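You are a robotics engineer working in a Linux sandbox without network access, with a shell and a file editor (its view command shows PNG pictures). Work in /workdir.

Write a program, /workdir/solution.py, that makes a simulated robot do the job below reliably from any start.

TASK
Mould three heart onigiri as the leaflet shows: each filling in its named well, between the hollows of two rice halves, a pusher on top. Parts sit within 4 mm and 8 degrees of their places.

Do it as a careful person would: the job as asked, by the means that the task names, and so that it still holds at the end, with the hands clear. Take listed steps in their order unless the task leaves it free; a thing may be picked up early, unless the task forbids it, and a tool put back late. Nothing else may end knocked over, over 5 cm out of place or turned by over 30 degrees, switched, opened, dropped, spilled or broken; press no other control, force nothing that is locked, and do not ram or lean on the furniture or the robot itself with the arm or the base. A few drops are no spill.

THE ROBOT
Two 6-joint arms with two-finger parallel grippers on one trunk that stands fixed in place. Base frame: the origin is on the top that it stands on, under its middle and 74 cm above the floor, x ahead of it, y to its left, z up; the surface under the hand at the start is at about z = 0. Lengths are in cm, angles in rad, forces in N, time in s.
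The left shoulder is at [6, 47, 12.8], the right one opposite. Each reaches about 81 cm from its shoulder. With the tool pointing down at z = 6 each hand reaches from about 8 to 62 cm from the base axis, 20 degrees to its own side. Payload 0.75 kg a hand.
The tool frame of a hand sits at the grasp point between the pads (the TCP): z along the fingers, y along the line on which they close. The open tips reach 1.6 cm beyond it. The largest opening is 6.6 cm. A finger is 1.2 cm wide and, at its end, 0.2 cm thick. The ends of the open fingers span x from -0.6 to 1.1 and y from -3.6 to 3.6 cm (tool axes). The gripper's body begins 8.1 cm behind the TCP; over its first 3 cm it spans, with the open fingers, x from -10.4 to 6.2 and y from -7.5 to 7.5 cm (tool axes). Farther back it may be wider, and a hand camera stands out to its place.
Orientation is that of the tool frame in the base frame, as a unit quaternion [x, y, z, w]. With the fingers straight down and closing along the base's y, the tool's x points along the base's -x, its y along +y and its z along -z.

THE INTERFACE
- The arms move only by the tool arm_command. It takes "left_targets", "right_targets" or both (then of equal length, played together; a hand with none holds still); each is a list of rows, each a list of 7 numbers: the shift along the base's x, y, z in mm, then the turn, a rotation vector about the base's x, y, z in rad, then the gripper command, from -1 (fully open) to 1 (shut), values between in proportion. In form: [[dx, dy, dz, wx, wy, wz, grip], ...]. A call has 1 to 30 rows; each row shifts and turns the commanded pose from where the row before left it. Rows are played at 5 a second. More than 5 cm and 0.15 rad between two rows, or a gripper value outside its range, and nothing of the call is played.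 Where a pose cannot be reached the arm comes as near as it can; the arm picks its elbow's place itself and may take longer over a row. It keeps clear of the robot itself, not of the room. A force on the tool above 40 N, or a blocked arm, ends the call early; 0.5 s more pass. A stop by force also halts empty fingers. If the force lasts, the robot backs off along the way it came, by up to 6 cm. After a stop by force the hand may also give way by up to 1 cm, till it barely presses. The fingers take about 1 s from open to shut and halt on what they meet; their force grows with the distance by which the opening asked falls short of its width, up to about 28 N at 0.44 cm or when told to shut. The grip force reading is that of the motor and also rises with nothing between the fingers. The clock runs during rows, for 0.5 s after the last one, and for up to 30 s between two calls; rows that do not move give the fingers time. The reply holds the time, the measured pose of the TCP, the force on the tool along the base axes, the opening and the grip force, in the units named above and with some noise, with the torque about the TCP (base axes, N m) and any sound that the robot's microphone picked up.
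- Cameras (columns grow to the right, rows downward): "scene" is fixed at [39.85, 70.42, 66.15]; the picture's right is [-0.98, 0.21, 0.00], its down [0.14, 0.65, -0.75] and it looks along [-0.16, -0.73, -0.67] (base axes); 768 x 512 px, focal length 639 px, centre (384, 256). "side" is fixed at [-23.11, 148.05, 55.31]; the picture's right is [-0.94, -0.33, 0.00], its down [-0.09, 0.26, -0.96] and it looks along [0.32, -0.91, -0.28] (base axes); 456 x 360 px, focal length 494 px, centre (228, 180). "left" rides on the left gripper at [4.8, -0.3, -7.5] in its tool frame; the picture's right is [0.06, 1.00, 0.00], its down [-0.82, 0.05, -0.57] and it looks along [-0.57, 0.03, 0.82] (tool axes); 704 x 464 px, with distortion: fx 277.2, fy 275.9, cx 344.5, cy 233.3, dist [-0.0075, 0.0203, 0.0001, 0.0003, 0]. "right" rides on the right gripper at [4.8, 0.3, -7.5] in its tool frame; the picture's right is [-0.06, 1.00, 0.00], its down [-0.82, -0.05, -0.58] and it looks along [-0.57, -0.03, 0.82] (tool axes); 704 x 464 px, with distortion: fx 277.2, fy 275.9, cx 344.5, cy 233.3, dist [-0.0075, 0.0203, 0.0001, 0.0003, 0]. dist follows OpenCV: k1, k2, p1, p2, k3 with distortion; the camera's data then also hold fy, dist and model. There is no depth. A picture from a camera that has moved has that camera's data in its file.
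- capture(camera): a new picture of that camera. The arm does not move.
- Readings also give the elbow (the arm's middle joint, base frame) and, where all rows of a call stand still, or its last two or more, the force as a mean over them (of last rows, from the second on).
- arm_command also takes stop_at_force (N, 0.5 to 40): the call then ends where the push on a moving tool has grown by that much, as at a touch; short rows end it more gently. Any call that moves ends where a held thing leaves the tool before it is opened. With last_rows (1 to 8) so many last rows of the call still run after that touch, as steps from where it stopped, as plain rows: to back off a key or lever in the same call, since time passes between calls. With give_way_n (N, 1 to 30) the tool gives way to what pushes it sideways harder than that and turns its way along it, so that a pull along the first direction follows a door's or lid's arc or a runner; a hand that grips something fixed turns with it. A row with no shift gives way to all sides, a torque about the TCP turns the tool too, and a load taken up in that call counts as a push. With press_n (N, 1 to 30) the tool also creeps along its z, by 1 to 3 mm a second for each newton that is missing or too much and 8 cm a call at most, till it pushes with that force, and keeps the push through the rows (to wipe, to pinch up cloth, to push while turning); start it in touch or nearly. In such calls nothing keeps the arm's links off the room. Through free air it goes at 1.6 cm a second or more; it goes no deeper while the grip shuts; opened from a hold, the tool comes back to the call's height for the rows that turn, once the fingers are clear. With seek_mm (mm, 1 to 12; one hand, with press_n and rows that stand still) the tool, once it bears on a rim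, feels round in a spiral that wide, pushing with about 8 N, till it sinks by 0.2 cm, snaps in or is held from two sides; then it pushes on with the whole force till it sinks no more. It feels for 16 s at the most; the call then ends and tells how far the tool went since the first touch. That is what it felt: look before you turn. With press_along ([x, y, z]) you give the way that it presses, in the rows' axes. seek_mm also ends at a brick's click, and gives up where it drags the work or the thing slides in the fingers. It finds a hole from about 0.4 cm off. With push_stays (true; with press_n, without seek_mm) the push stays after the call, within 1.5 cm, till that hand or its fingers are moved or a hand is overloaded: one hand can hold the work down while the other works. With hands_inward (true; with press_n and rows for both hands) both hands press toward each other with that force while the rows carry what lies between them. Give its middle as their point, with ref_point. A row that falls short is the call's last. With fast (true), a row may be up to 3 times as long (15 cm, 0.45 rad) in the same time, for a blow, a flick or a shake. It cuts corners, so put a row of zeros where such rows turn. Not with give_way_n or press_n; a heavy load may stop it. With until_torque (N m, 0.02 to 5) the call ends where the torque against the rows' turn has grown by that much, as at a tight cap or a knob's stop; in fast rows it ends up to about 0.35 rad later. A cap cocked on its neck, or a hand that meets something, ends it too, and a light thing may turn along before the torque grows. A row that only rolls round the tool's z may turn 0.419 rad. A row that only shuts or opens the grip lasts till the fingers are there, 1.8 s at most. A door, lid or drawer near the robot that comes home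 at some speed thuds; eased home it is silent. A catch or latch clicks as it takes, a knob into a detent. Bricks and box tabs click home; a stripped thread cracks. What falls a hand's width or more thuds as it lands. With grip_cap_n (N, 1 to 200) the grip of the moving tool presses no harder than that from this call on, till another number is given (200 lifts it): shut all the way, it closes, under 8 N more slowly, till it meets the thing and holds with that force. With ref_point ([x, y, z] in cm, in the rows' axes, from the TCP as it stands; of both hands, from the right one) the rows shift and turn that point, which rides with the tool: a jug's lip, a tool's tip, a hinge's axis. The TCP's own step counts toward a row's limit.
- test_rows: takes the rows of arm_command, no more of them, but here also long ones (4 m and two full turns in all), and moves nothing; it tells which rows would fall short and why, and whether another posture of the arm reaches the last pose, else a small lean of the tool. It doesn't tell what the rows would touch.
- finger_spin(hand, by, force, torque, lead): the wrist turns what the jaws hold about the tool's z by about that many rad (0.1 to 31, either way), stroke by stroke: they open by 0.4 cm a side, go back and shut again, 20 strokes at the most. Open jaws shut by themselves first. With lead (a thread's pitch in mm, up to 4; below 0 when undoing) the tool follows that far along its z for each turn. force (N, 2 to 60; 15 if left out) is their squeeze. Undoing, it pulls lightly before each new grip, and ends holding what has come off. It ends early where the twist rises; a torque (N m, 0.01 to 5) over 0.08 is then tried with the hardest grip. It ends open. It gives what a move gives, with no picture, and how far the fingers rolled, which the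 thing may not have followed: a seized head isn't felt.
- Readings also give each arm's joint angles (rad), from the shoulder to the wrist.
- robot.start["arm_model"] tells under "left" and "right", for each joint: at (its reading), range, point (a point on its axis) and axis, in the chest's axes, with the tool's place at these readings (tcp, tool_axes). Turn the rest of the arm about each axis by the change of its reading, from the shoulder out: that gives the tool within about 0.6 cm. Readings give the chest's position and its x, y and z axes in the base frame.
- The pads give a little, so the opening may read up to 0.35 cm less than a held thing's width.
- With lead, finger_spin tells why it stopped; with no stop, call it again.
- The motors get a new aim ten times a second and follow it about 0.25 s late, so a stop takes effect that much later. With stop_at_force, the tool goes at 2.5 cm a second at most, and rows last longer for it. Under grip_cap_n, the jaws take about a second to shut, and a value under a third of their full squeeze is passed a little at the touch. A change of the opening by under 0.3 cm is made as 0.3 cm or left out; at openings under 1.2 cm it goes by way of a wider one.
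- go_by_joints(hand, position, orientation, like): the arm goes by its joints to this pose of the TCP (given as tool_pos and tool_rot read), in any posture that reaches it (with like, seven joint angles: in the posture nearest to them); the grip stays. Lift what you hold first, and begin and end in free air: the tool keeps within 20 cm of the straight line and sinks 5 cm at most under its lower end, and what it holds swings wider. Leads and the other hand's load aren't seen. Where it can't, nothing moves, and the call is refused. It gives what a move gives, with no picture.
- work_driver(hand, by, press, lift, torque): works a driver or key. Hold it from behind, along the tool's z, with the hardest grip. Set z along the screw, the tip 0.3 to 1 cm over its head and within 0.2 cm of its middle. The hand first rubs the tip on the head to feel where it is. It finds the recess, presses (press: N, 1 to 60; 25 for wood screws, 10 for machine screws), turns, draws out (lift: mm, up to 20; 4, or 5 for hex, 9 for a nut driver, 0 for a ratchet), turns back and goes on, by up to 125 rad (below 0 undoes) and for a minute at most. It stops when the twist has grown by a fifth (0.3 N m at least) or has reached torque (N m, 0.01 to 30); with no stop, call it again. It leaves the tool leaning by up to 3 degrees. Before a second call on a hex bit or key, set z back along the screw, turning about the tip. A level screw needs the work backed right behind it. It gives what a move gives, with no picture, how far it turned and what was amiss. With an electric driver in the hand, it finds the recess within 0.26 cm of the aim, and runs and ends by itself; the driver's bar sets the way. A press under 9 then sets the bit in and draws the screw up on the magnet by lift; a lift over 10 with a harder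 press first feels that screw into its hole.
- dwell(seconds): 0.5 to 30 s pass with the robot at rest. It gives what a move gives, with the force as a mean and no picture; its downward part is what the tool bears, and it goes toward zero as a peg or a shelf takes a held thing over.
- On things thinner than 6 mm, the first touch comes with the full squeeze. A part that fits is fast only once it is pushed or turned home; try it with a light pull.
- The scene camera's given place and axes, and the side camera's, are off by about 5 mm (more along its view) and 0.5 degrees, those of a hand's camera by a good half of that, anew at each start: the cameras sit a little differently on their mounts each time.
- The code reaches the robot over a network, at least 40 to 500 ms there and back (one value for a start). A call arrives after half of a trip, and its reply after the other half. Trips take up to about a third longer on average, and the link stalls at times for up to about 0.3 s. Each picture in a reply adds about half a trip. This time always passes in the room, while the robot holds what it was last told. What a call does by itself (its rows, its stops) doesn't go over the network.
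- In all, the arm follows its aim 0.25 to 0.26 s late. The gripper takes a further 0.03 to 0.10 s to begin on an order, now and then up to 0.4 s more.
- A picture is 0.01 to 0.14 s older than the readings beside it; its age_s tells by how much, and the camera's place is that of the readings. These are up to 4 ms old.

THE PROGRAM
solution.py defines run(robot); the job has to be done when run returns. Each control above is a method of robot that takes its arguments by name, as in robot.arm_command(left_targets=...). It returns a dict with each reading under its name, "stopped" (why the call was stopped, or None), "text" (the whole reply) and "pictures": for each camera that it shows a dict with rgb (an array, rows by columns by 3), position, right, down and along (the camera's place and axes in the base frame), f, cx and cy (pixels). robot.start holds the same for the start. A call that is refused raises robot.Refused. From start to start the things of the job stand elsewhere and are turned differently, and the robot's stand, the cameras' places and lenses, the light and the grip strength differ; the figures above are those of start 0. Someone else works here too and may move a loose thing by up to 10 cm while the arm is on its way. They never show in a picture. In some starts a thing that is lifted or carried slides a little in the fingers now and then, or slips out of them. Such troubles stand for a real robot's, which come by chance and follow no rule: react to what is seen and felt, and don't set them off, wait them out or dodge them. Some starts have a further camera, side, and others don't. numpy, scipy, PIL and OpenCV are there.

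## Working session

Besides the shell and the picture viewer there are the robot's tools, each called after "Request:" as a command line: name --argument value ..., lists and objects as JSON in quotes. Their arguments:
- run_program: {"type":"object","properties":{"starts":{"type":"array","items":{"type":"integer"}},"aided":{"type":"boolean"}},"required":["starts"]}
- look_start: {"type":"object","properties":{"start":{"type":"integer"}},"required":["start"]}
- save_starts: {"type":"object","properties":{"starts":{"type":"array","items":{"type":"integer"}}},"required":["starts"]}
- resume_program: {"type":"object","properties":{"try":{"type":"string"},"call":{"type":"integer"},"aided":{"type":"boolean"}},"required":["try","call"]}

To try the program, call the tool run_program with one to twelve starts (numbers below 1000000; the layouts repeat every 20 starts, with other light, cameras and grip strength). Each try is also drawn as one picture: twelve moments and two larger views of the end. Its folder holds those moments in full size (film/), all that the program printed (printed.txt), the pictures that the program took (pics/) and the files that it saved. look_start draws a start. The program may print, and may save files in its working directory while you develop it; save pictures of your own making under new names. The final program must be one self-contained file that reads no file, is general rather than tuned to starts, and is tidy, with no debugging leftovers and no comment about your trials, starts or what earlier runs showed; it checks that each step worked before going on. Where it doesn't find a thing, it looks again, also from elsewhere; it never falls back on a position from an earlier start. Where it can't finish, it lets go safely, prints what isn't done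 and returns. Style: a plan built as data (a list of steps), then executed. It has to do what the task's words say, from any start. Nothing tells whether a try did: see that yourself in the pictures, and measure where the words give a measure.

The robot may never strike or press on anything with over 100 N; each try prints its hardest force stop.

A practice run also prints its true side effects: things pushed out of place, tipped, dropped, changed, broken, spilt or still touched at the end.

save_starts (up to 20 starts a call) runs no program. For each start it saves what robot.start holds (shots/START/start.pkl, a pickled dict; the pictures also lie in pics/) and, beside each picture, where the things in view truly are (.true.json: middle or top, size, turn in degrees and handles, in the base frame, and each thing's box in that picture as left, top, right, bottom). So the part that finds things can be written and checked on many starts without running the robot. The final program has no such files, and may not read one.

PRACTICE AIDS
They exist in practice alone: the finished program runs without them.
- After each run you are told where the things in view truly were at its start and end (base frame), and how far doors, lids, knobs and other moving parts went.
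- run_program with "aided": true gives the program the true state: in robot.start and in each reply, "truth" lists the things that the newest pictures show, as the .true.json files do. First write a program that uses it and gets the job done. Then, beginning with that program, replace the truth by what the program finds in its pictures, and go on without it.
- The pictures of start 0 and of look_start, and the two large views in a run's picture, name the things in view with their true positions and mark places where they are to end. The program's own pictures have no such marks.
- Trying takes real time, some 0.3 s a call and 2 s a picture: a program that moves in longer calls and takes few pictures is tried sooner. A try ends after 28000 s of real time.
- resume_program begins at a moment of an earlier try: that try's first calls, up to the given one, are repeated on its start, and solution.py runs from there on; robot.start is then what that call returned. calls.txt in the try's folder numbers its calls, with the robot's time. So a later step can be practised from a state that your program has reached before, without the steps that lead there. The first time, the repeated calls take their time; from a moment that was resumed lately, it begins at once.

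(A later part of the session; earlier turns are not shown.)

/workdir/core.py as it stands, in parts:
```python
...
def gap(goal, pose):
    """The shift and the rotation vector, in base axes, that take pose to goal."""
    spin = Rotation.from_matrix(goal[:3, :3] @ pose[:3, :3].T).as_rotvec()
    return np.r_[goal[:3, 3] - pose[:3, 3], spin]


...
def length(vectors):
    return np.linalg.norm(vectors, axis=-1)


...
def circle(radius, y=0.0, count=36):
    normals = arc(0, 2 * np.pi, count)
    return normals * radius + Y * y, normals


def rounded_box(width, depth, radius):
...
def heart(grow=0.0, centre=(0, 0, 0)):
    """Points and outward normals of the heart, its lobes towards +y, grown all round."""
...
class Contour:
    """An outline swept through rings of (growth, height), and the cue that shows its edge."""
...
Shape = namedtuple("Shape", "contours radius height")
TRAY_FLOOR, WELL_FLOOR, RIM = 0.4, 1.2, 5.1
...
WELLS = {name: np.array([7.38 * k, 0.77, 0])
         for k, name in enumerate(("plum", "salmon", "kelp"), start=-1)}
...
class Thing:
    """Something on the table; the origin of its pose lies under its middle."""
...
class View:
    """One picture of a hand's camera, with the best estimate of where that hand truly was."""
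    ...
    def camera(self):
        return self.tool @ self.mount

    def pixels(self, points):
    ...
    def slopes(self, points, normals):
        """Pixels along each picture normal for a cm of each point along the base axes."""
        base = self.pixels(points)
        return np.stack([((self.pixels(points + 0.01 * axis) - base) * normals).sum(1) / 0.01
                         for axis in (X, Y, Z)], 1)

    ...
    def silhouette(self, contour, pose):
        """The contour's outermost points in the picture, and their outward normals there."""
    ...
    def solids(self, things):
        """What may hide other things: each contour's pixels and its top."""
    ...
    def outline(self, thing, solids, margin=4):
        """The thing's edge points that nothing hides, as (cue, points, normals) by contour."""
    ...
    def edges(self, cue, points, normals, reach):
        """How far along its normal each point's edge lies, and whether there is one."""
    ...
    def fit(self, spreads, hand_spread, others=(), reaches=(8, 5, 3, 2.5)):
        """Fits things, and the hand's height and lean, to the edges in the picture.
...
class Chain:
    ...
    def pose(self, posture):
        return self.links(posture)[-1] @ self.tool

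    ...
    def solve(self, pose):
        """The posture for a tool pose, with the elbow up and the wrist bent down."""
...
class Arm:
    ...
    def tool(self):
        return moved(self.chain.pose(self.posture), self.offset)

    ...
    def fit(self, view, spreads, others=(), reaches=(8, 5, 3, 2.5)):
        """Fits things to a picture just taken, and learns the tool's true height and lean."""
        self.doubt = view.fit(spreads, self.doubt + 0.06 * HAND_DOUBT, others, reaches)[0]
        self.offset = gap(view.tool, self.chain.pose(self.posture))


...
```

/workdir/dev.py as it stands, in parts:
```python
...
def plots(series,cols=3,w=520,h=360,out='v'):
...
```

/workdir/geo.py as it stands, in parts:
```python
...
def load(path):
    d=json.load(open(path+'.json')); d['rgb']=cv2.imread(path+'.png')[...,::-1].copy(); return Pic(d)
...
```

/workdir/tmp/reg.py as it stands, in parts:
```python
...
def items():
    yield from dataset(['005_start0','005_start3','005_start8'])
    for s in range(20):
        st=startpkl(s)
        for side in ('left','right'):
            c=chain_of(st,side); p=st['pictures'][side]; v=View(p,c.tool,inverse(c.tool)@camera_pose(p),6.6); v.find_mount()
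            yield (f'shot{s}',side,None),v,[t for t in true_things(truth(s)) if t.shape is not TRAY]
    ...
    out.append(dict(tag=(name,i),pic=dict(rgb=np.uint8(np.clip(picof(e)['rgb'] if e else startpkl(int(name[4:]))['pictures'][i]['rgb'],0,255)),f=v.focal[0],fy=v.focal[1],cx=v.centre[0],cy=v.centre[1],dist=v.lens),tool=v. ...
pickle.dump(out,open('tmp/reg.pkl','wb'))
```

```bash
cd /workdir && cat > tmp/calib.py <<'E'
from dev import *
import core
R=pickle.load(open('tmp/reg.pkl','rb'))
def mkheart(lx,ly,lr,py,pr,grow=0.,centre=(0,0,0)):
    old=core.LOBE,core.LOBE_RADIUS,core.POINT,core.POINT_RADIUS,core.FLANK
    core.LOBE,core.LOBE_RADIUS,core.POINT,core.POINT_RADIUS=np.array([lx,ly,0]),lr,np.array([0,py,0]),pr
    core.FLANK=np.arctan2(*(core.LOBE-core.POINT)[1::-1])-np.pi/2-np.arcsin((lr-pr)/length(core.LOBE-core.POINT))
    r=core.heart(grow,centre); core.LOBE,core.LOBE_RADIUS,core.POINT,core.POINT_RADIUS,core.FLANK=old; return r
P0=dict(lx=1.24,ly=.95,lr=1.5,py=-2.11,pr=.33, ug0=0,ug1=0,uz1=1.4, dg0=0,dg1=0,dz1=1.4, pg=0,pz1=.4,kr=1.3,ky=0,kz0=2.4,kz1=3.5,
        mouth=.38,pitch=7.38,wy=.77,bw=23.2,bd=10.4,bz=.95,by=0, r_plum=.85,z_plum=1.0,r_salmon=.85,z_salmon=1.0,r_kelp=.85,z_kelp=1.0,b_plum=.5,b_salmon=.5,b_kelp=.5)
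if os.path.exists('tmp/P.pkl'): P0.update(pickle.load(open('tmp/P.pkl','rb')))
def shapes(p):
    H=lambda g=0,c=(0,0,0): mkheart(p['lx'],p['ly'],p['lr'],p['py'],p['pr'],g,c)
    W=[np.array([p['pitch']*k,p['wy'],0]) for k in (-1,0,1)]; b=rounded_box(23.2,10.4,1.4)
    S={'up':Shape([Contour(H(),[(p['ug0'],.2),(p['ug1'],p['uz1'])],'pale')],2.4,1.6),'down':Shape([Contour(H(),[(p['dg0'],.2),(p['dg1'],p['dz1'])],'pale')],2.4,1.6),
     'pusher':Shape([Contour(H(),[(p['pg'],.05),(p['pg'],p['pz1'])],'pale'),Contour(circle(p['kr'],p['ky']),[(0,p['kz0']),(0,p['kz1'])],'pale'),Contour(circle(.75,p['ky']),[(0,.4),(0,2.4)],None)],2.4,3.6),
     'mould':Shape([Contour((b[0]*[p['bw']/23.2,p['bd']/10.4,1]+Y*p['by'],b[1]),[(0,0),(0,p['bz'])],'pink')]+[Contour(H(p['mouth'],a),[(0,RIM)],'lip') for a in W]+[Contour(H(p['mouth'],a),[(.1,1.2),(.05,RIM)],None) for a in W],8,RIM)}
    for f in WELLS: S[f]=Shape([Contour(circle(p['r_'+f]),[(-.3,p['b_'+f]-.4),(0,p['b_'+f]),(0,p['z_'+f]),(-.35,p['z_'+f]+.5)],'warm')],.85,1.6)
    return S
def kind(n,flip): return 'mould' if 'mould' in n else 'pusher' if 'pusher' in n else n.split()[0] if 'filling' in n else 'down' if flip else 'up'
keys=list(P0); p=dict(P0); prior=np.array([0.3]*len(keys))
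views=[]
for r in R:
    if r['tag'][0]=='005_start8' and r['tag'][1] in (6,7,8,9,20,21,22,33,34,35): continue
    v=View(r['pic'],r['tool'],r['mount'],r['opening']); views.append((r,v))
for it in range(3):
    S=shapes(p); DS=[shapes({**p,k:p[k]+.01}) for k in keys]; HH=np.diag(1/prior**2); g=HH@np.array([P0[k]-p[k] for k in keys])*0; stats={}
    for r,v in views:
        G=[Thing(kind(n,f),S[kind(n,f)],T.copy()) for n,T,f,s in r['G'] if s>0.4]; O=[Thing(kind(n,f),S[kind(n,f)],T) for n,T,f,s in r['oth']]
        if len(G)<1: continue
        true=[t.pose.copy() for t in G]
        v.fit({t:np.array([.03,.03,0,0,0,.005]) for t in G},np.array([1,1,1,.08,.08,.08]),O,(4,3))
        sol=v.solids(G+O); A=[];B=[];b=[]
        for k,t in enumerate(G):
            parts=v.outline(t,sol)
            for ci,c in enumerate(t.shape.contours):
                if c.cue is None: continue
                Pa,Na=v.silhouette(c,t.pose); m=np.zeros(len(Pa),bool)
                for cue,P,N in parts: m|=(length(Pa[:,None]-P[None])<1e-9).any(1)
                if not m.any(): continue
                miss,f=v.edges(c.cue,Pa[m],Na[m],5); idx=np.where(m)[0][f]; miss=miss[f]
                if not len(idx): continue
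                sl=v.slopes(Pa[idx],Na[idx]); ppc=v.focal[0]/length(t.at-v.camera[:3,3]); sig=np.hypot(.7,ppc*(.06 if t.name not in('mould','pusher') else .01))
                w=1/sig/np.sqrt(1+(miss/sig/1.5)**2); u0=v.pixels(Pa[idx])
                a=np.stack([((v.pixels(v.silhouette(D[t.name].contours[ci],t.pose)[0][idx])-u0)*Na[idx]).sum(1)/.01 for D in DS],1)
                row=np.zeros((len(idx),6+3*len(G))); row[:,:6]=-np.c_[sl,np.cross(Pa[idx]-v.tool[:3,3],sl)]*[1,1,1,.1,.1,.1]
                row[:,6+3*k:9+3*k]=np.c_[sl[:,:2]*.03,np.cross(Pa[idx]-t.at,sl)[:,2]*.005]
                A.append(a*w[:,None]);B.append(row*w[:,None]);b.append(miss*w); stats.setdefault((t.name,ci),[]).append(np.c_[idx,miss/ppc,np.full(len(idx),ppc)])
        if not A: continue
        A=np.vstack(A);B=np.vstack(B);b=np.concatenate(b); pull=np.r_[np.zeros(6),np.concatenate([gap(T,t.pose)[[0,1,5]]/[.03,.03,.005] for T,t in zip(true,G)])]
        M=np.linalg.inv(B.T@B+np.eye(B.shape[1])); HH+=A.T@A-A.T@B@M@B.T@A; g+=A.T@b-A.T@B@M@(B.T@b+pull)
    d=np.linalg.solve(HH,g); sd=np.sqrt(np.diag(np.linalg.inv(HH)))
    for k,x in zip(keys,d): p[k]+=x
    print(' '.join('%s=%.2f(%.2f)'%(k,p[k],s) for k,s in zip(keys,sd)))
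pickle.dump(p,open('tmp/P.pkl','wb'))
out=[]
for k in [('up',0),('down',0),('pusher',0),('pusher',1),('mould',0),('mould',2),('plum',0),('salmon',0),('kelp',0)]:
    s=np.vstack(stats[k]); sets=[]
    for sel in (s[:,2]<16,s[:,2]>=16):
        ii=np.unique(s[sel,0]); 
        if len(ii): sets.append((ii,np.array([np.median(s[sel&(s[:,0]==i),1]) for i in ii]),1))
    out.append((f'{k} resid cm far red near blue',sets))
plots(out)
E
time python tmp/calib.py
```

```text
lx=1.24(0.00) ly=0.96(0.01) lr=1.42(0.01) py=-2.10(0.01) pr=0.27(0.02) ug0=0.03(0.01) ug1=0.03(0.01) uz1=1.34(0.01) dg0=0.02(0.01) dg1=0.03(0.01) dz1=1.34(0.01) pg=0.04(0.01) pz1=0.46(0.02) kr=1.18(0.01) ky=0.04(0.01) kz0=2.40(0.11) kz1=3.43(0.02) mouth=0.46(0.01) pitch=7.39(0.00) wy=0.75(0.01) bw=23.16(0.01) bd=10.36(0.00) bz=1.00(0.01) by=0.01(0.01) r_plum=0.86(0.00) z_plum=0.82(0.03) r_salmon=0.89(0.01) z_salmon=1.12(0.02) r_kelp=0.80(0.01) z_kelp=1.02(0.03) b_plum=0.40(0.03) b_salmon=0.59(0.02) b_kelp=0.48(0.03)
lx=1.25(0.00) ly=0.96(0.01) lr=1.38(0.01) py=-2.10(0.01) pr=0.24(0.02) ug0=0.06(0.01) ug1=0.06(0.01) uz1=1.33(0.01) dg0=0.05(0.01) dg1=0.06(0.01) dz1=1.33(0.01) pg=0.07(0.01) pz1=0.47(0.02) kr=1.17(0.01) ky=0.04(0.01) kz0=2.45(0.04) kz1=3.43(0.01) mouth=0.49(0.01) pitch=7.39(0.00) wy=0.75(0.01) bw=23.16(0.01) bd=10.36(0.00) bz=1.01(0.01) by=0.01(0.01) r_plum=0.87(0.00) z_plum=0.74(0.03) r_salmon=0.90(0.01) z_salmon=1.17(0.02) r_kelp=0.79(0.00) z_kelp=1.01(0.03) b_plum=0.39(0.02) b_salmon=0.59(0.02) b_kelp=0.50(0.03)
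lx=1.25(0.00) ly=0.96(0.01) lr=1.34(0.01) py=-2.10(0.01) pr=0.20(0.02) ug0=0.10(0.01) ug1=0.10(0.01) uz1=1.33(0.01) dg0=0.09(0.01) dg1=0.10(0.01) dz1=1.34(0.01) pg=0.11(0.01) pz1=0.46(0.02) kr=1.17(0.01) ky=0.04(0.01) kz0=2.46(0.03) kz1=3.42(0.01) mouth=0.53(0.01) pitch=7.39(0.00) wy=0.74(0.01) bw=23.16(0.01) bd=10.35(0.00) bz=1.01(0.01) by=0.01(0.01) r_plum=0.87(0.00) z_plum=0.69(0.02) r_salmon=0.90(0.01) z_salmon=1.20(0.02) r_kelp=0.79(0.00) z_kelp=0.98(0.03) b_plum=0.38(0.02) b_salmon=0.58(0.02) b_kelp=0.52(0.03)
real	0m36.733s
user	0m50.276s
sys	0m1.862s
```

View /workdir/tmp/v.png

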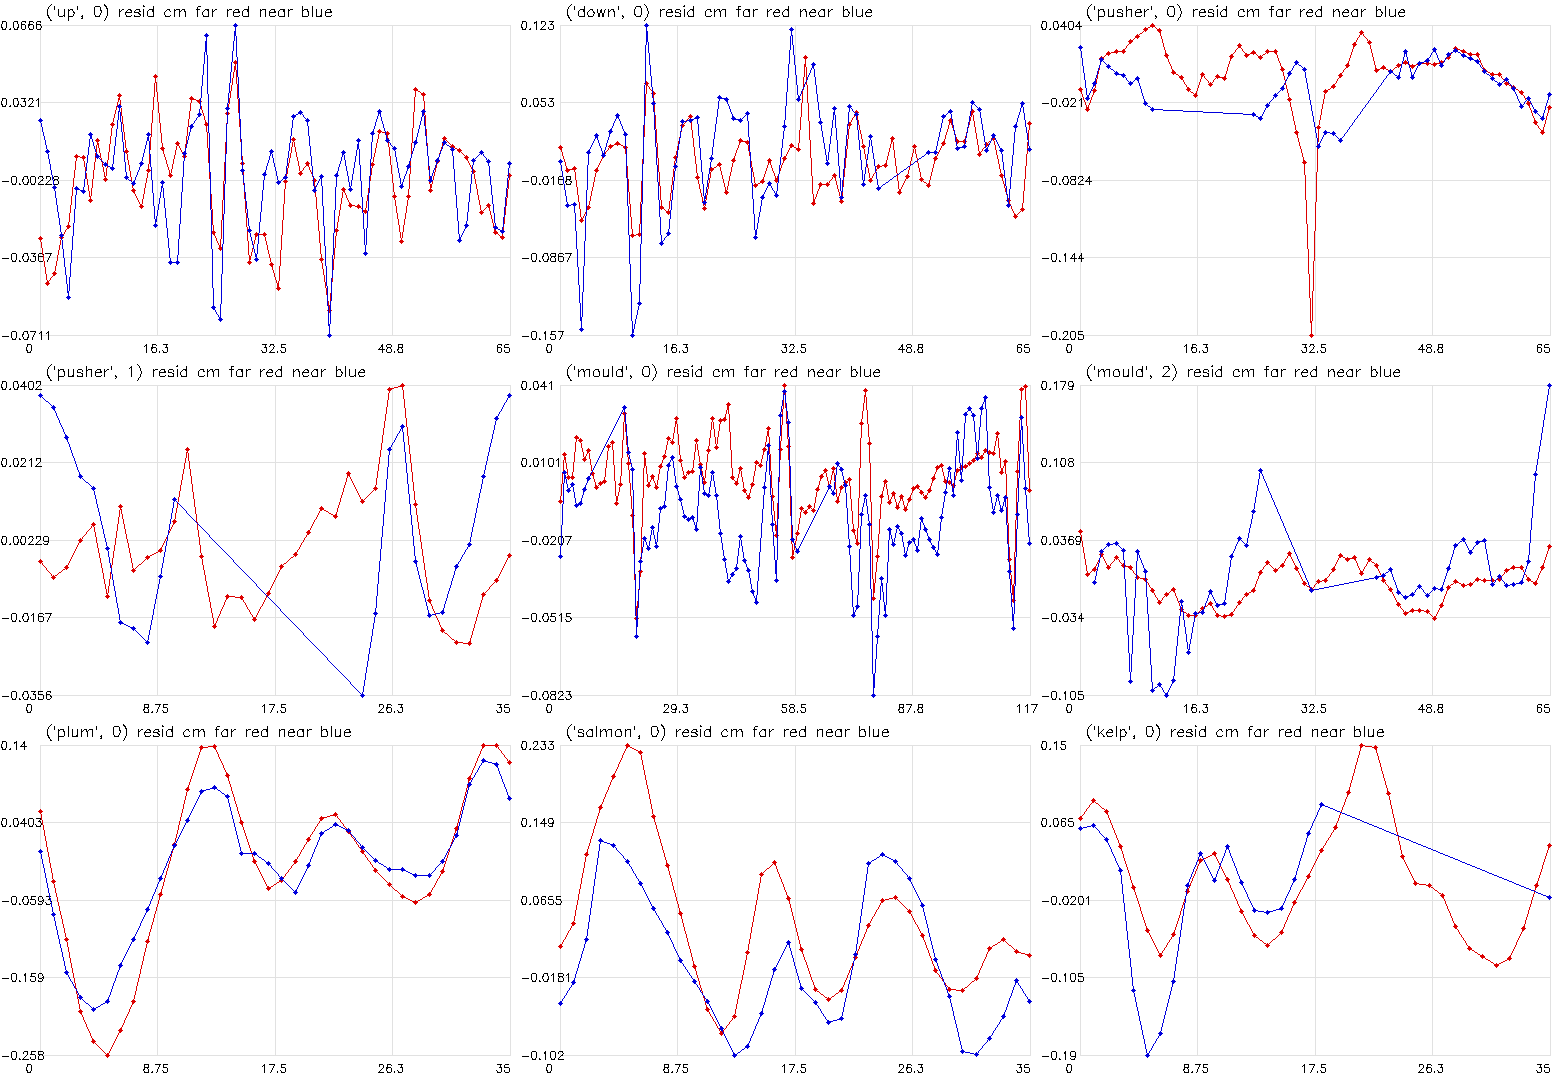

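```bash
cd /workdir && ls -la . src tmp runs && cat build.sh && cat src/a_geometry.py src/b_shapes.py
```

```text
.:
total 164
drwxr-xr-x  8 agent agent  4096 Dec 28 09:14 .
drwxr-xr-x 22 root  root   4096 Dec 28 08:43 ..
-rw-r--r--  1 agent agent  2938 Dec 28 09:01 arm0.py
-rwxr-xr-x  1 agent agent   227 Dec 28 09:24 build.sh
-rw-r--r--  1 agent agent 41897 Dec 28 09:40 core.py
-rw-r--r--  1 agent agent  6144 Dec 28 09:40 dev.py
-rw-r--r--  1 agent agent  2495 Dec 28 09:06 fing.py
-rw-r--r--  1 agent agent  1577 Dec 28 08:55 geo.py
-rw-r--r--  1 agent agent   857 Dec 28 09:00 kin.py
-rw-r--r--  1 agent agent  6779 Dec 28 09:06 mfit.py
-rw-r--r--  1 agent agent   613 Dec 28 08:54 mont.py
drwxr-xr-x  2 agent agent  4096 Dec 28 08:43 pics
drwxr-xr-x 11 agent agent  4096 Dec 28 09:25 runs
drwxr-xr-x 22 agent agent  4096 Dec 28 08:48 shots
-rw-r--r--  1 agent agent 45788 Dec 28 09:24 solution.py
drwxr-xr-x  2 agent agent  4096 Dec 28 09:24 src
drwxr-xr-x  3 agent agent  4096 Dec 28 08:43 start0
drwxr-xr-x  2 agent agent  4096 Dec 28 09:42 tmp

runs:
total 44
drwxr-xr-x 11 agent agent 4096 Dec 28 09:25 .
drwxr-xr-x  8 agent agent 4096 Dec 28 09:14 ..
drwxr-xr-x  4 agent agent 4096 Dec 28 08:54 002_start0
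drwxr-xr-x  4 agent agent 4096 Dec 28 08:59 003_start0
drwxr-xr-x  4 agent agent 4096 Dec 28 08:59 003_start3
drwxr-xr-x  4 agent agent 4096 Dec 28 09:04 004_start0
drwxr-xr-x  4 agent agent 4096 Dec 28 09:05 004_start2
drwxr-xr-x  4 agent agent 4096 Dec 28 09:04 004_start3
drwxr-xr-x  4 agent agent 4096 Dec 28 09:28 005_start0
drwxr-xr-x  4 agent agent 4096 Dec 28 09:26 005_start3
drwxr-xr-x  4 agent agent 4096 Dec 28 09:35 005_start8

src:
total 64
drwxr-xr-x 2 agent agent  4096 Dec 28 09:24 .
drwxr-xr-x 8 agent agent  4096 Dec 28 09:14 ..
-rw-r--r-- 1 agent agent  2259 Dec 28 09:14 a_geometry.py
-rw-r--r-- 1 agent agent  3631 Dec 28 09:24 b_shapes.py
-rw-r--r-- 1 agent agent 13994 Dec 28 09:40 c_vision.py
-rw-r--r-- 1 agent agent  3090 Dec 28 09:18 d_chain.py
-rw-r--r-- 1 agent agent  4394 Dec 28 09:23 e_hand.py
-rw-r--r-- 1 agent agent  7488 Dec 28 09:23 f_arm.py
-rw-r--r-- 1 agent agent  7041 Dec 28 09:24 h_job.py
-rw-r--r-- 1 agent agent  4004 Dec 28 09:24 z_debug.py

tmp:
total 108848
drwxr-xr-x 2 agent agent     4096 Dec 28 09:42 .
drwxr-xr-x 8 agent agent     4096 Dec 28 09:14 ..
-rw-r--r-- 1 agent agent      951 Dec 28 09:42 P.pkl
-rw-r--r-- 1 agent agent  2251762 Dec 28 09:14 a.png
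-rw-r--r-- 1 agent agent     4925 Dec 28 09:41 calib.py
-rw-r--r-- 1 agent agent     1304 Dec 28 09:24 fake.py
-rw-r--r-- 1 agent agent     1856 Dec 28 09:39 flow.py
-rw-r--r-- 1 agent agent     1656 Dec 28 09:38 lagfit.py
-rw-r--r-- 1 agent agent    22442 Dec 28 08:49 layouts.txt
-rw-r--r-- 1 agent agent  2101731 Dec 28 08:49 leaf.png
-rw-r--r-- 1 agent agent   956275 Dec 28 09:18 m0.png
-rw-r--r-- 1 agent agent  2795175 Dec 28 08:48 m1.png
-rw-r--r-- 1 agent agent  2791284 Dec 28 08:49 m2.png
-rw-r--r-- 1 agent agent  2930961 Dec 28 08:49 m3.png
-rw-r--r-- 1 agent agent  2956800 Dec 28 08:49 moulds.png
-rw-r--r-- 1 agent agent     6773 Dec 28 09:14 mounts.pkl
-rw-r--r-- 1 agent agent     3013 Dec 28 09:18 plan1.py
-rw-r--r-- 1 agent agent 94377826 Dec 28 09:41 reg.pkl
-rw-r--r-- 1 agent agent     1104 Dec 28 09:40 reg.py
-rw-r--r-- 1 agent agent      243 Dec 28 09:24 t1.py
-rw-r--r-- 1 agent agent   204479 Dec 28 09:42 v.png
#!/bin/bash
# build.sh [tail-file]: core.py = sources; with a tail file also solution.py = sources + debug + tail
cd /workdir; cat src/[a-y]_*.py > core.py
if [ -n "$1" ]; then cat core.py src/z_debug.py "$1" > solution.py; fi
"""Mould three heart onigiri: lower rice halves, fillings, upper rice halves, pushers.

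Lengths are in cm and angles in rad unless a name says degrees. Poses are 4 x 4 matrices.
"""
from collections import namedtuple

import cv2
import numpy as np
from scipy.spatial.transform import Rotation

X, Y, Z = np.eye(3)
deg = np.radians


# ---------------------------------------------------------------- geometry

def frame(origin=(0, 0, 0), axes=None):
    pose = np.eye(4)
    pose[:3, 3] = origin
    if axes is not None:
        pose[:3, :3] = axes
    return pose


def turn(vector):
    return cv2.Rodrigues(np.asarray(vector, float))[0]


def upright(x, y, z, yaw):
    return frame((x, y, z), turn(Z * yaw))


def inverse(pose):
    return frame(-pose[:3, 3] @ pose[:3, :3], pose[:3, :3].T)


def apply(pose, points):
    return np.asarray(points) @ pose[:3, :3].T + pose[:3, 3]


def gap(goal, pose):
    """The shift and the rotation vector, in base axes, that take pose to goal."""
    spin = Rotation.from_matrix(goal[:3, :3] @ pose[:3, :3].T).as_rotvec()
    return np.r_[goal[:3, 3] - pose[:3, 3], spin]


def moved(pose, step):
    return frame(pose[:3, 3] + step[:3], turn(step[3:]) @ pose[:3, :3])


def raised(pose, height):
    return frame(Z * height) @ pose


def yaw_of(pose):
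    return np.arctan2(pose[1, 0] - pose[0, 1], pose[0, 0] + pose[1, 1])


def tilt_of(pose):
    return np.arccos(np.clip(pose[2, 2], -1, 1))


def length(vectors):
    return np.linalg.norm(vectors, axis=-1)


def unit(vectors):
    return vectors / np.maximum(length(vectors), 1e-9)[..., None]


def angle_about(axis, start, end):
    start, end = start - axis * (axis @ start), end - axis * (axis @ end)
    return np.arctan2(axis @ np.cross(start, end), start @ end)


def angle_between(a, b):
    return np.arccos(np.clip(unit(a) @ unit(b), -1, 1))


def wrapped(angle):
    return (angle + np.pi) % (2 * np.pi) - np.pi


def depth_inside(hull_of, points):
    """How far each 2D point lies inside the convex hull of others; below 0 outside."""
    hull = cv2.convexHull(np.float32(hull_of))[:, 0]
    sides = unit(np.roll(hull, -1, axis=0) - hull)
    inward = np.c_[-sides[:, 1], sides[:, 0]]
    return (points @ inward.T - (hull * inward).sum(1)).min(1)


# ---------------------------------------------------------------- the things and their shapes

def arc(start, end, count):
    angles = start + (end - start) * (np.arange(count) + 0.5) / count
    return np.c_[np.cos(angles), np.sin(angles), np.zeros(count)]


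def circle(radius, y=0.0, count=36):
    normals = arc(0, 2 * np.pi, count)
    return normals * radius + Y * y, normals


def rounded_box(width, depth, radius):
    points, normals = [], []
    for k in range(4):
        a, b = (width / 2, depth / 2) if k % 2 == 0 else (depth / 2, width / 2)
        side = X * a + Y * np.linspace(radius - b, b - radius, int(3 * b))[:, None]
        corner = arc(0, np.pi / 2, 5)
        quarter = turn(Z * k * np.pi / 2)
        points.append(np.vstack([side, [a - radius, b - radius, 0] + radius * corner]) @ quarter.T)
        normals.append(np.vstack([np.tile(X, (len(side), 1)), corner]) @ quarter.T)
    return np.vstack(points), np.vstack(normals)


LOBE, LOBE_RADIUS = np.array([1.24, 0.95, 0]), 1.5
POINT, POINT_RADIUS = np.array([0, -2.11, 0]), 0.33
FLANK = (np.arctan2(*(LOBE - POINT)[1::-1]) - np.pi / 2
         - np.arcsin((LOBE_RADIUS - POINT_RADIUS) / length(LOBE - POINT)))


def heart(grow=0.0, centre=(0, 0, 0)):
    """Points and outward normals of the heart, its lobes towards +y, grown all round."""
    big, small = LOBE_RADIUS + grow, POINT_RADIUS + grow
    point, flank = arc(-np.pi / 2, FLANK, 2), arc(FLANK, FLANK, 13)
    lobe = arc(FLANK, np.pi - np.arccos(LOBE[0] / big) - 0.1, 18)
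    straight = np.linspace(POINT + small * flank[0], LOBE + big * flank[0], len(flank))
    points = np.vstack([POINT + small * point, straight, LOBE + big * lobe])
    normals = np.vstack([point, flank, lobe])
    mirror = np.array([-1, 1, 1])
    return (np.vstack([points, points[::-1] * mirror]) + centre,
            np.vstack([normals, normals[::-1] * mirror]))


class Contour:
    """An outline swept through rings of (growth, height), and the cue that shows its edge."""

    def __init__(self, outline, rings, cue):
        points, self.normals = outline
        self.rings = np.array([points + grow * self.normals + Z * z for grow, z in rings])
        self.cue = cue


Shape = namedtuple("Shape", "contours radius height")

TRAY_FLOOR, WELL_FLOOR, RIM = 0.4, 1.2, 5.1
RICE_HEIGHT, HOLLOW_DEPTH = 1.6, 0.8
WELLS = {name: np.array([7.38 * k, 0.77, 0])
         for k, name in enumerate(("plum", "salmon", "kelp"), start=-1)}
MOUTH = 0.38

MOULD = Shape([Contour(rounded_box(23.2, 10.4, 1.4), [(0, 0), (0, 0.95)], "pink")]
              + [Contour(heart(MOUTH, at), [(0, RIM)], "lip") for at in WELLS.values()]
              + [Contour(heart(MOUTH, at), [(0.1, WELL_FLOOR), (0.05, RIM)], None)
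                 for at in WELLS.values()], 8.0, RIM)
TRAY = Shape([Contour(rounded_box(23.0, 28.0, 1.8), [(0, 1.15)], "cool")], 12.0, 1.3)
RICE = Shape([Contour(heart(), [(0, 0.2), (0, 1.4)], "pale")], 2.4, RICE_HEIGHT)
PUSHER = Shape([Contour(heart(), [(0, 0.05), (0, 0.4)], "pale"),
                Contour(circle(1.3), [(0, 2.4), (0, 3.5)], "pale"),
                Contour(circle(0.75), [(0, 0.4), (0, 2.4)], None)], 2.4, 3.6)
FILLING = Shape([Contour(circle(0.85), [(-0.3, 0.1), (0, 0.5), (0, 1.0), (-0.35, 1.5)], "warm")],
                0.85, 1.6)


class Thing:
    """Something on the table; the origin of its pose lies under its middle."""

    def __init__(self, name, shape, pose):
        self.name, self.shape, self.pose = name, shape, pose
        self.support, self.shown = 0.0, 0.0

    def __str__(self):
        return self.name

    @property
    def at(self):
        return self.pose[:3, 3]
```

```bash
cd /workdir && cat src/c_vision.py
```

```text
# ---------------------------------------------------------------- pictures

FINGER_EDGES = np.array([[[1.70, 2.50, -3.05], [0.83, 0.17, 1.80]],
                         [[0.83, 0.00, 1.80], [-0.22, 0.00, 1.80]],
                         [[-0.22, 0.00, 1.80], [-2.48, 0.66, -4.32]]])
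FINGER_BODY = np.array([[1.7, 2.5, -3.05], [0.83, 0.17, 1.8], [0.83, 0, 1.8], [-0.22, 0, 1.8],
                        [-3.0, 0.8, -5.7], [1.5, 0.9, -7.0], [1.8, 6.0, -6.0], [2.35, 3.0, -4.1]])
EDGE_CONTRAST = 0.03


def sample(image, pixels):
    flat = np.float32(pixels).reshape(len(pixels), -1, 2)
    values = cv2.remap(image, flat, None, cv2.INTER_LINEAR, borderMode=cv2.BORDER_REPLICATE)
    return values.reshape(pixels.shape[:-1] + image.shape[2:])


def camera_pose(picture):
    axes = np.array([picture["right"], picture["down"], picture["along"]], float).T
    return frame(picture["position"], Rotation.from_matrix(axes).as_matrix())


def peaks(response, offsets):
    """The best offset of each row, the nearer ones preferred, and its response."""
    nearness = 1 - 0.4 * (offsets / offsets[-1]) ** 2
    k = np.clip((response * nearness).argmax(1), 1, len(offsets) - 2)
    a, b, c = (response[np.arange(len(k)), k + i] for i in (-1, 0, 1))
    fraction = np.clip(0.5 * (a - c) / np.minimum(a - 2 * b + c, -1e-6), -1, 1)
    return offsets[k] + fraction * (offsets[1] - offsets[0]), b


class View:
    """One picture of a hand's camera, with the best estimate of where that hand truly was."""

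    def __init__(self, picture, tool, mount, opening):
        self.rgb = cv2.GaussianBlur(np.float32(picture["rgb"]), (0, 0), 0.8)
        self.focal = np.array([picture["f"], picture.get("fy", picture["f"])])
        self.centre = np.array([picture["cx"], picture["cy"]])
        self.lens = np.array(picture.get("dist", np.zeros(5)), float)
        self.tool, self.mount, self.opening = tool, mount, opening
        r, g, b = np.log(self.rgb + 20).transpose(2, 0, 1)
        self.cues = {"pale": self.rgb.min(2) / 160, "pink": b - g, "cool": b - r, "warm": r - b,
                     "lip": g}
        self.fields = {}
        self.clear = self.clear_of_fingers()

    @property
    def camera(self):
        return self.tool @ self.mount

    def pixels(self, points):
        local = apply(inverse(self.camera), points)
        flat = np.clip(local[..., :2] / np.maximum(local[..., 2:], 0.2), -6, 6)
        x, y = flat[..., 0], flat[..., 1]
        k1, k2, p1, p2, k3 = self.lens
        r2 = np.minimum(x * x + y * y, 3.0)
        radial = 1 + r2 * (k1 + r2 * (k2 + r2 * k3))
        bent = np.stack([x * radial + 2 * p1 * x * y + p2 * (r2 + 2 * x * x),
                         y * radial + 2 * p2 * x * y + p1 * (r2 + 2 * y * y)], -1)
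        return bent * self.focal + self.centre

    def slopes(self, points, normals):
        """Pixels along each picture normal for a cm of each point along the base axes."""
        base = self.pixels(points)
        return np.stack([((self.pixels(points + 0.01 * axis) - base) * normals).sum(1) / 0.01
                         for axis in (X, Y, Z)], 1)

    def finger(self, points, sign):
        return apply(self.tool, (points + Y * self.opening / 2) * [1, sign, 1])

    def clear_of_fingers(self):
        """For each pixel, its distance from the fingers and from the picture's border."""
        free = np.zeros(self.rgb.shape[:2], np.uint8)
        free[2:-1, 1:-1] = 1
        for sign in (-1, 1):
            cv2.fillPoly(free, [np.int32(self.pixels(self.finger(FINGER_BODY, sign)))], 0)
        return cv2.distanceTransform(free, cv2.DIST_L2, 3)

    def find_mount(self):
        """Corrects the camera's place on the hand by the fingers' edges; returns the support."""
        along = np.linspace(0.1, 0.9, 24)[:, None]
        lines = [self.finger(edge, sign) for sign in (-1, 1) for edge in FINGER_EDGES]
        points = np.vstack([a + (b - a) * along for a, b in lines])
        ahead = np.vstack([a + (b - a) * (along + 0.01) for a, b in lines])
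        normals = unit(self.pixels(ahead) - self.pixels(points))[:, ::-1] * [1, -1]
        tone = np.log(self.rgb + 20)

        def contrast(pixels, across):
            return length(sample(tone, pixels + 1.5 * across) - sample(tone, pixels - 1.5 * across))

        def shift_camera(shift):
            self.mount = frame(shift @ self.tool[:3, :3]) @ self.mount

        grid = np.stack(np.meshgrid(*[np.linspace(-0.84, 0.84, 15)] * 3), -1).reshape(-1, 3)
        scores = np.minimum(contrast(self.pixels(points - grid[:, None]), normals), 0.4).sum(1)
        shift_camera(grid[scores.argmax()])
        for reach in (4, 3, 2, 2):
            offsets = np.arange(-reach, reach + 0.1, 0.5)
            profile = self.pixels(points)[:, None] + offsets[:, None] * normals[:, None]
            misses, strength = peaks(contrast(profile, normals[:, None]), offsets)
            weights = np.sqrt(np.minimum(strength, 0.5) / (1 + (3 * misses / reach) ** 2))
            slopes = self.slopes(points, normals) * weights[:, None]
            shift_camera(-np.linalg.lstsq(slopes, misses * weights, rcond=None)[0])
        self.clear = self.clear_of_fingers()
        return np.mean((abs(misses) < 1) & (strength > 0.2))

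    def silhouette(self, contour, pose):
        """The contour's outermost points in the picture, and their outward normals there."""
        rings = apply(pose, contour.rings)
        pixels = self.pixels(rings)
        outward = contour.normals @ pose[:3, :3].T
        tangent = self.pixels(rings[-1] + 0.01 * np.cross(pose[:3, 2], outward)) - pixels[-1]
        normals = unit(tangent)[:, ::-1] * [-1, 1]
        ring, index = (pixels * normals).sum(-1).argmax(0), np.arange(len(normals))
        return rings[ring, index], normals

    def solids(self, things):
        """What may hide other things: each contour's pixels and its top."""
        solids = []
        for thing in things:
            for contour in thing.shape.contours:
                if contour.cue in ("pale", "warm", None):
                    points = apply(thing.pose, contour.rings).reshape(-1, 3)
                    ahead = unit(points - self.camera[:3, 3]) @ self.camera[:3, 2] > 0.3
                    if ahead.sum() > 8:
                        solids.append((contour, thing, self.pixels(points[ahead]),
                                       points[:, 2].max()))
        return solids

    def outline(self, thing, solids, margin=4):
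        """The thing's edge points that nothing hides, as (cue, points, normals) by contour."""
        parts, total = [], 0
        for contour in thing.shape.contours:
            if contour.cue is None:
                continue
            points, normals = self.silhouette(contour, thing.pose)
            pixels = self.pixels(points)
            shown = sample(self.clear, pixels) > margin
            total += len(shown)
            for other, owner, hull, top in solids:
                below = shown & (points[:, 2] < top - 0.2)
                if other is not contour or owner is not thing:
                    if below.any():
                        shown &= ~below | (depth_inside(hull, pixels) < -margin)
            for other in thing.shape.contours:
                if other.cue == contour.cue == "pale" and other is not contour:
                    hull = self.pixels(apply(thing.pose, other.rings)).reshape(-1, 2)
                    shown &= depth_inside(hull, pixels) < -margin
            if shown.any():
                parts.append((contour.cue, points[shown], normals[shown]))
        thing.shown = sum(len(points) for _, points, _ in parts) / total
        return parts

    def edges(self, cue, points, normals, reach):
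        """How far along its normal each point's edge lies, and whether there is one."""
        offsets = np.arange(-reach - 2.5, reach + 2.6, 0.5)
        profile = self.pixels(points)[:, None] + offsets[:, None] * normals[:, None]
        sideways = (normals[:, ::-1] * [1, -1])[:, None]
        values = sum(sample(self.cues[cue], profile + k * sideways) for k in (-1.5, 0, 1.5)) / 3
        if cue == "lip":
            response = values[:, 5:-5] - np.maximum(values[:, :-10], values[:, 10:])
        else:
            response = values[:, 2:-8] - values[:, 8:-2]
        misses, strength = peaks(response, offsets[5:-5])
        return misses, strength > EDGE_CONTRAST * (1 if cue == "lip" else 2)

    def field(self, cue):
        """A blurred and levelled map of the cue's edges, to search in."""
        if cue not in self.fields:
            image = self.cues[cue]
            if cue == "lip":
                ridge = np.maximum(image - cv2.GaussianBlur(image, (0, 0), 2.5), 0)
                field = cv2.GaussianBlur(cv2.dilate(ridge / (ridge + 0.05), None), (0, 0), 1.5)
            else:
                soft = cv2.GaussianBlur(image, (0, 0), 2.0)
                slope = -np.dstack(np.gradient(soft)[::-1])
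                field = slope / (length(slope)[..., None] + 0.03)
            field[self.clear < 3] = 0
            self.fields[cue] = np.float32(field)
        return self.fields[cue]

    def search(self, things, others, radius, yaws=(0.0,)):
        """Slides and turns things as one, about the first, to where their edges suit best."""
        pivot, starts = things[0].at, [thing.pose for thing in things]
        step = max(2.5 * length(pivot - self.camera[:3, 3]) / self.focal[0], radius / 12)
        ticks = np.arange(-round(radius / step), round(radius / step) + 1) * step
        shifts = np.stack(np.meshgrid(ticks, ticks, [0]), -1).reshape(-1, 3)
        shifts = shifts[length(shifts) <= radius + step / 2]
        hiding, best = self.solids(others), (-np.inf, np.eye(4))
        for yaw in yaws:
            swing = upright(*pivot, yaw) @ frame(-pivot)
            scores, count = np.zeros(len(shifts)), 10
            for thing, start in zip(things, starts):
                thing.pose = swing @ start
                for cue, points, normals in self.outline(thing, hiding + self.solids([thing]), 0):
                    values = sample(self.field(cue), self.pixels(points[::2] + shifts[:, None]))
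                    scores += (values if cue == "lip" else (values * normals[::2]).sum(-1)).sum(1)
                    count += values.shape[1]
            scores = scores / count - 0.03 * length(shifts) / radius
            if scores.max() > best[0]:
                best = scores.max(), frame(shifts[scores.argmax()]) @ swing
        for thing, start in zip(things, starts):
            thing.pose = best[1] @ start
        return best[0]

    def fit(self, spreads, hand_spread, others=(), reaches=(8, 5, 3, 2.5)):
        """Fits things, and the hand's height and lean, to the edges in the picture.

        A spread tells how far each of the six coordinates may plausibly be off; 0 fixes it.
        """
        things = list(spreads)
        prior = [self.tool] + [thing.pose for thing in things]
        spread = np.concatenate([hand_spread] + list(spreads.values()))
        for reach in reaches:
            solids = self.solids(things + list(others))
            rows, misses, owners = [np.zeros((0, len(spread)))], [[]], [[]]
            for k, thing in enumerate(things, start=1):
                count = 0
                for cue, points, normals in self.outline(thing, solids):
                    miss, found = self.edges(cue, points, normals, reach)
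                    count += len(found)
                    points, slopes = points[found], self.slopes(points, normals)[found]
                    row = np.zeros((len(points), len(spread)))
                    row[:, :6] = -np.c_[slopes, np.cross(points - self.tool[:3, 3], slopes)]
                    row[:, 6 * k:6 * k + 6] = np.c_[slopes, np.cross(points - thing.at, slopes)]
                    rows.append(row * spread)
                    misses.append(miss[found])
                    owners.append(np.full(len(points), k))
                thing.support = 1 / max(count, 12)
            rows, misses, owners = np.vstack(rows), np.concatenate(misses), np.concatenate(owners)
            poses = [self.tool] + [thing.pose for thing in things]
            pull = np.concatenate([gap(*pair) for pair in zip(prior, poses)])
            pull = np.divide(pull, spread, out=np.zeros_like(pull), where=spread > 0)
            step = np.zeros(len(spread))
            for scale in (reach, reach / 2, reach / 3, reach / 3):
                weighted = rows.T / (1 + ((misses - rows @ step) / scale) ** 2) / 2
                step = np.linalg.solve(weighted @ rows + np.eye(len(step)), weighted @ misses + pull)
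            close = abs(misses - rows @ step) < 1.8
            step = (step * spread).reshape(-1, 6)
            self.tool = moved(self.tool, step[0])
            for k, thing in enumerate(things, start=1):
                thing.pose = moved(thing.pose, step[k])
                thing.support *= np.sum(close & (owners == k))
        variance = np.diag(np.linalg.inv(weighted @ rows + np.eye(len(spread))))
        return (np.sqrt(variance) * spread).reshape(-1, 6)

    def spots(self, cue, radius, height, bounds, count):
        """Places on the table where the cue stands out over a patch of about that radius."""
        pitch = max(0.2, radius / 10)
        xs, ys = (np.arange(low, high, pitch) for low, high in bounds)
        places = np.stack(np.meshgrid(xs, ys, [height]), -1)[:, :, 0]
        pixels = self.pixels(places)
        values, known = sample(self.cues[cue], pixels), np.float32(sample(self.clear, pixels) > 2)

        def mean(sigma):
            weight = cv2.GaussianBlur(known, (0, 0), sigma / pitch)
            return cv2.GaussianBlur(values * known, (0, 0), sigma / pitch) / (weight + 1e-4)

        strength = (mean(0.5 * radius) - mean(1.3 * radius)) * known
        size = 2 * int(radius / pitch) + 1
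        top = (strength == cv2.dilate(strength, np.ones((size, size)))) & (strength > 0.02)
        return places[top][np.argsort(-strength[top])[:count]]
```

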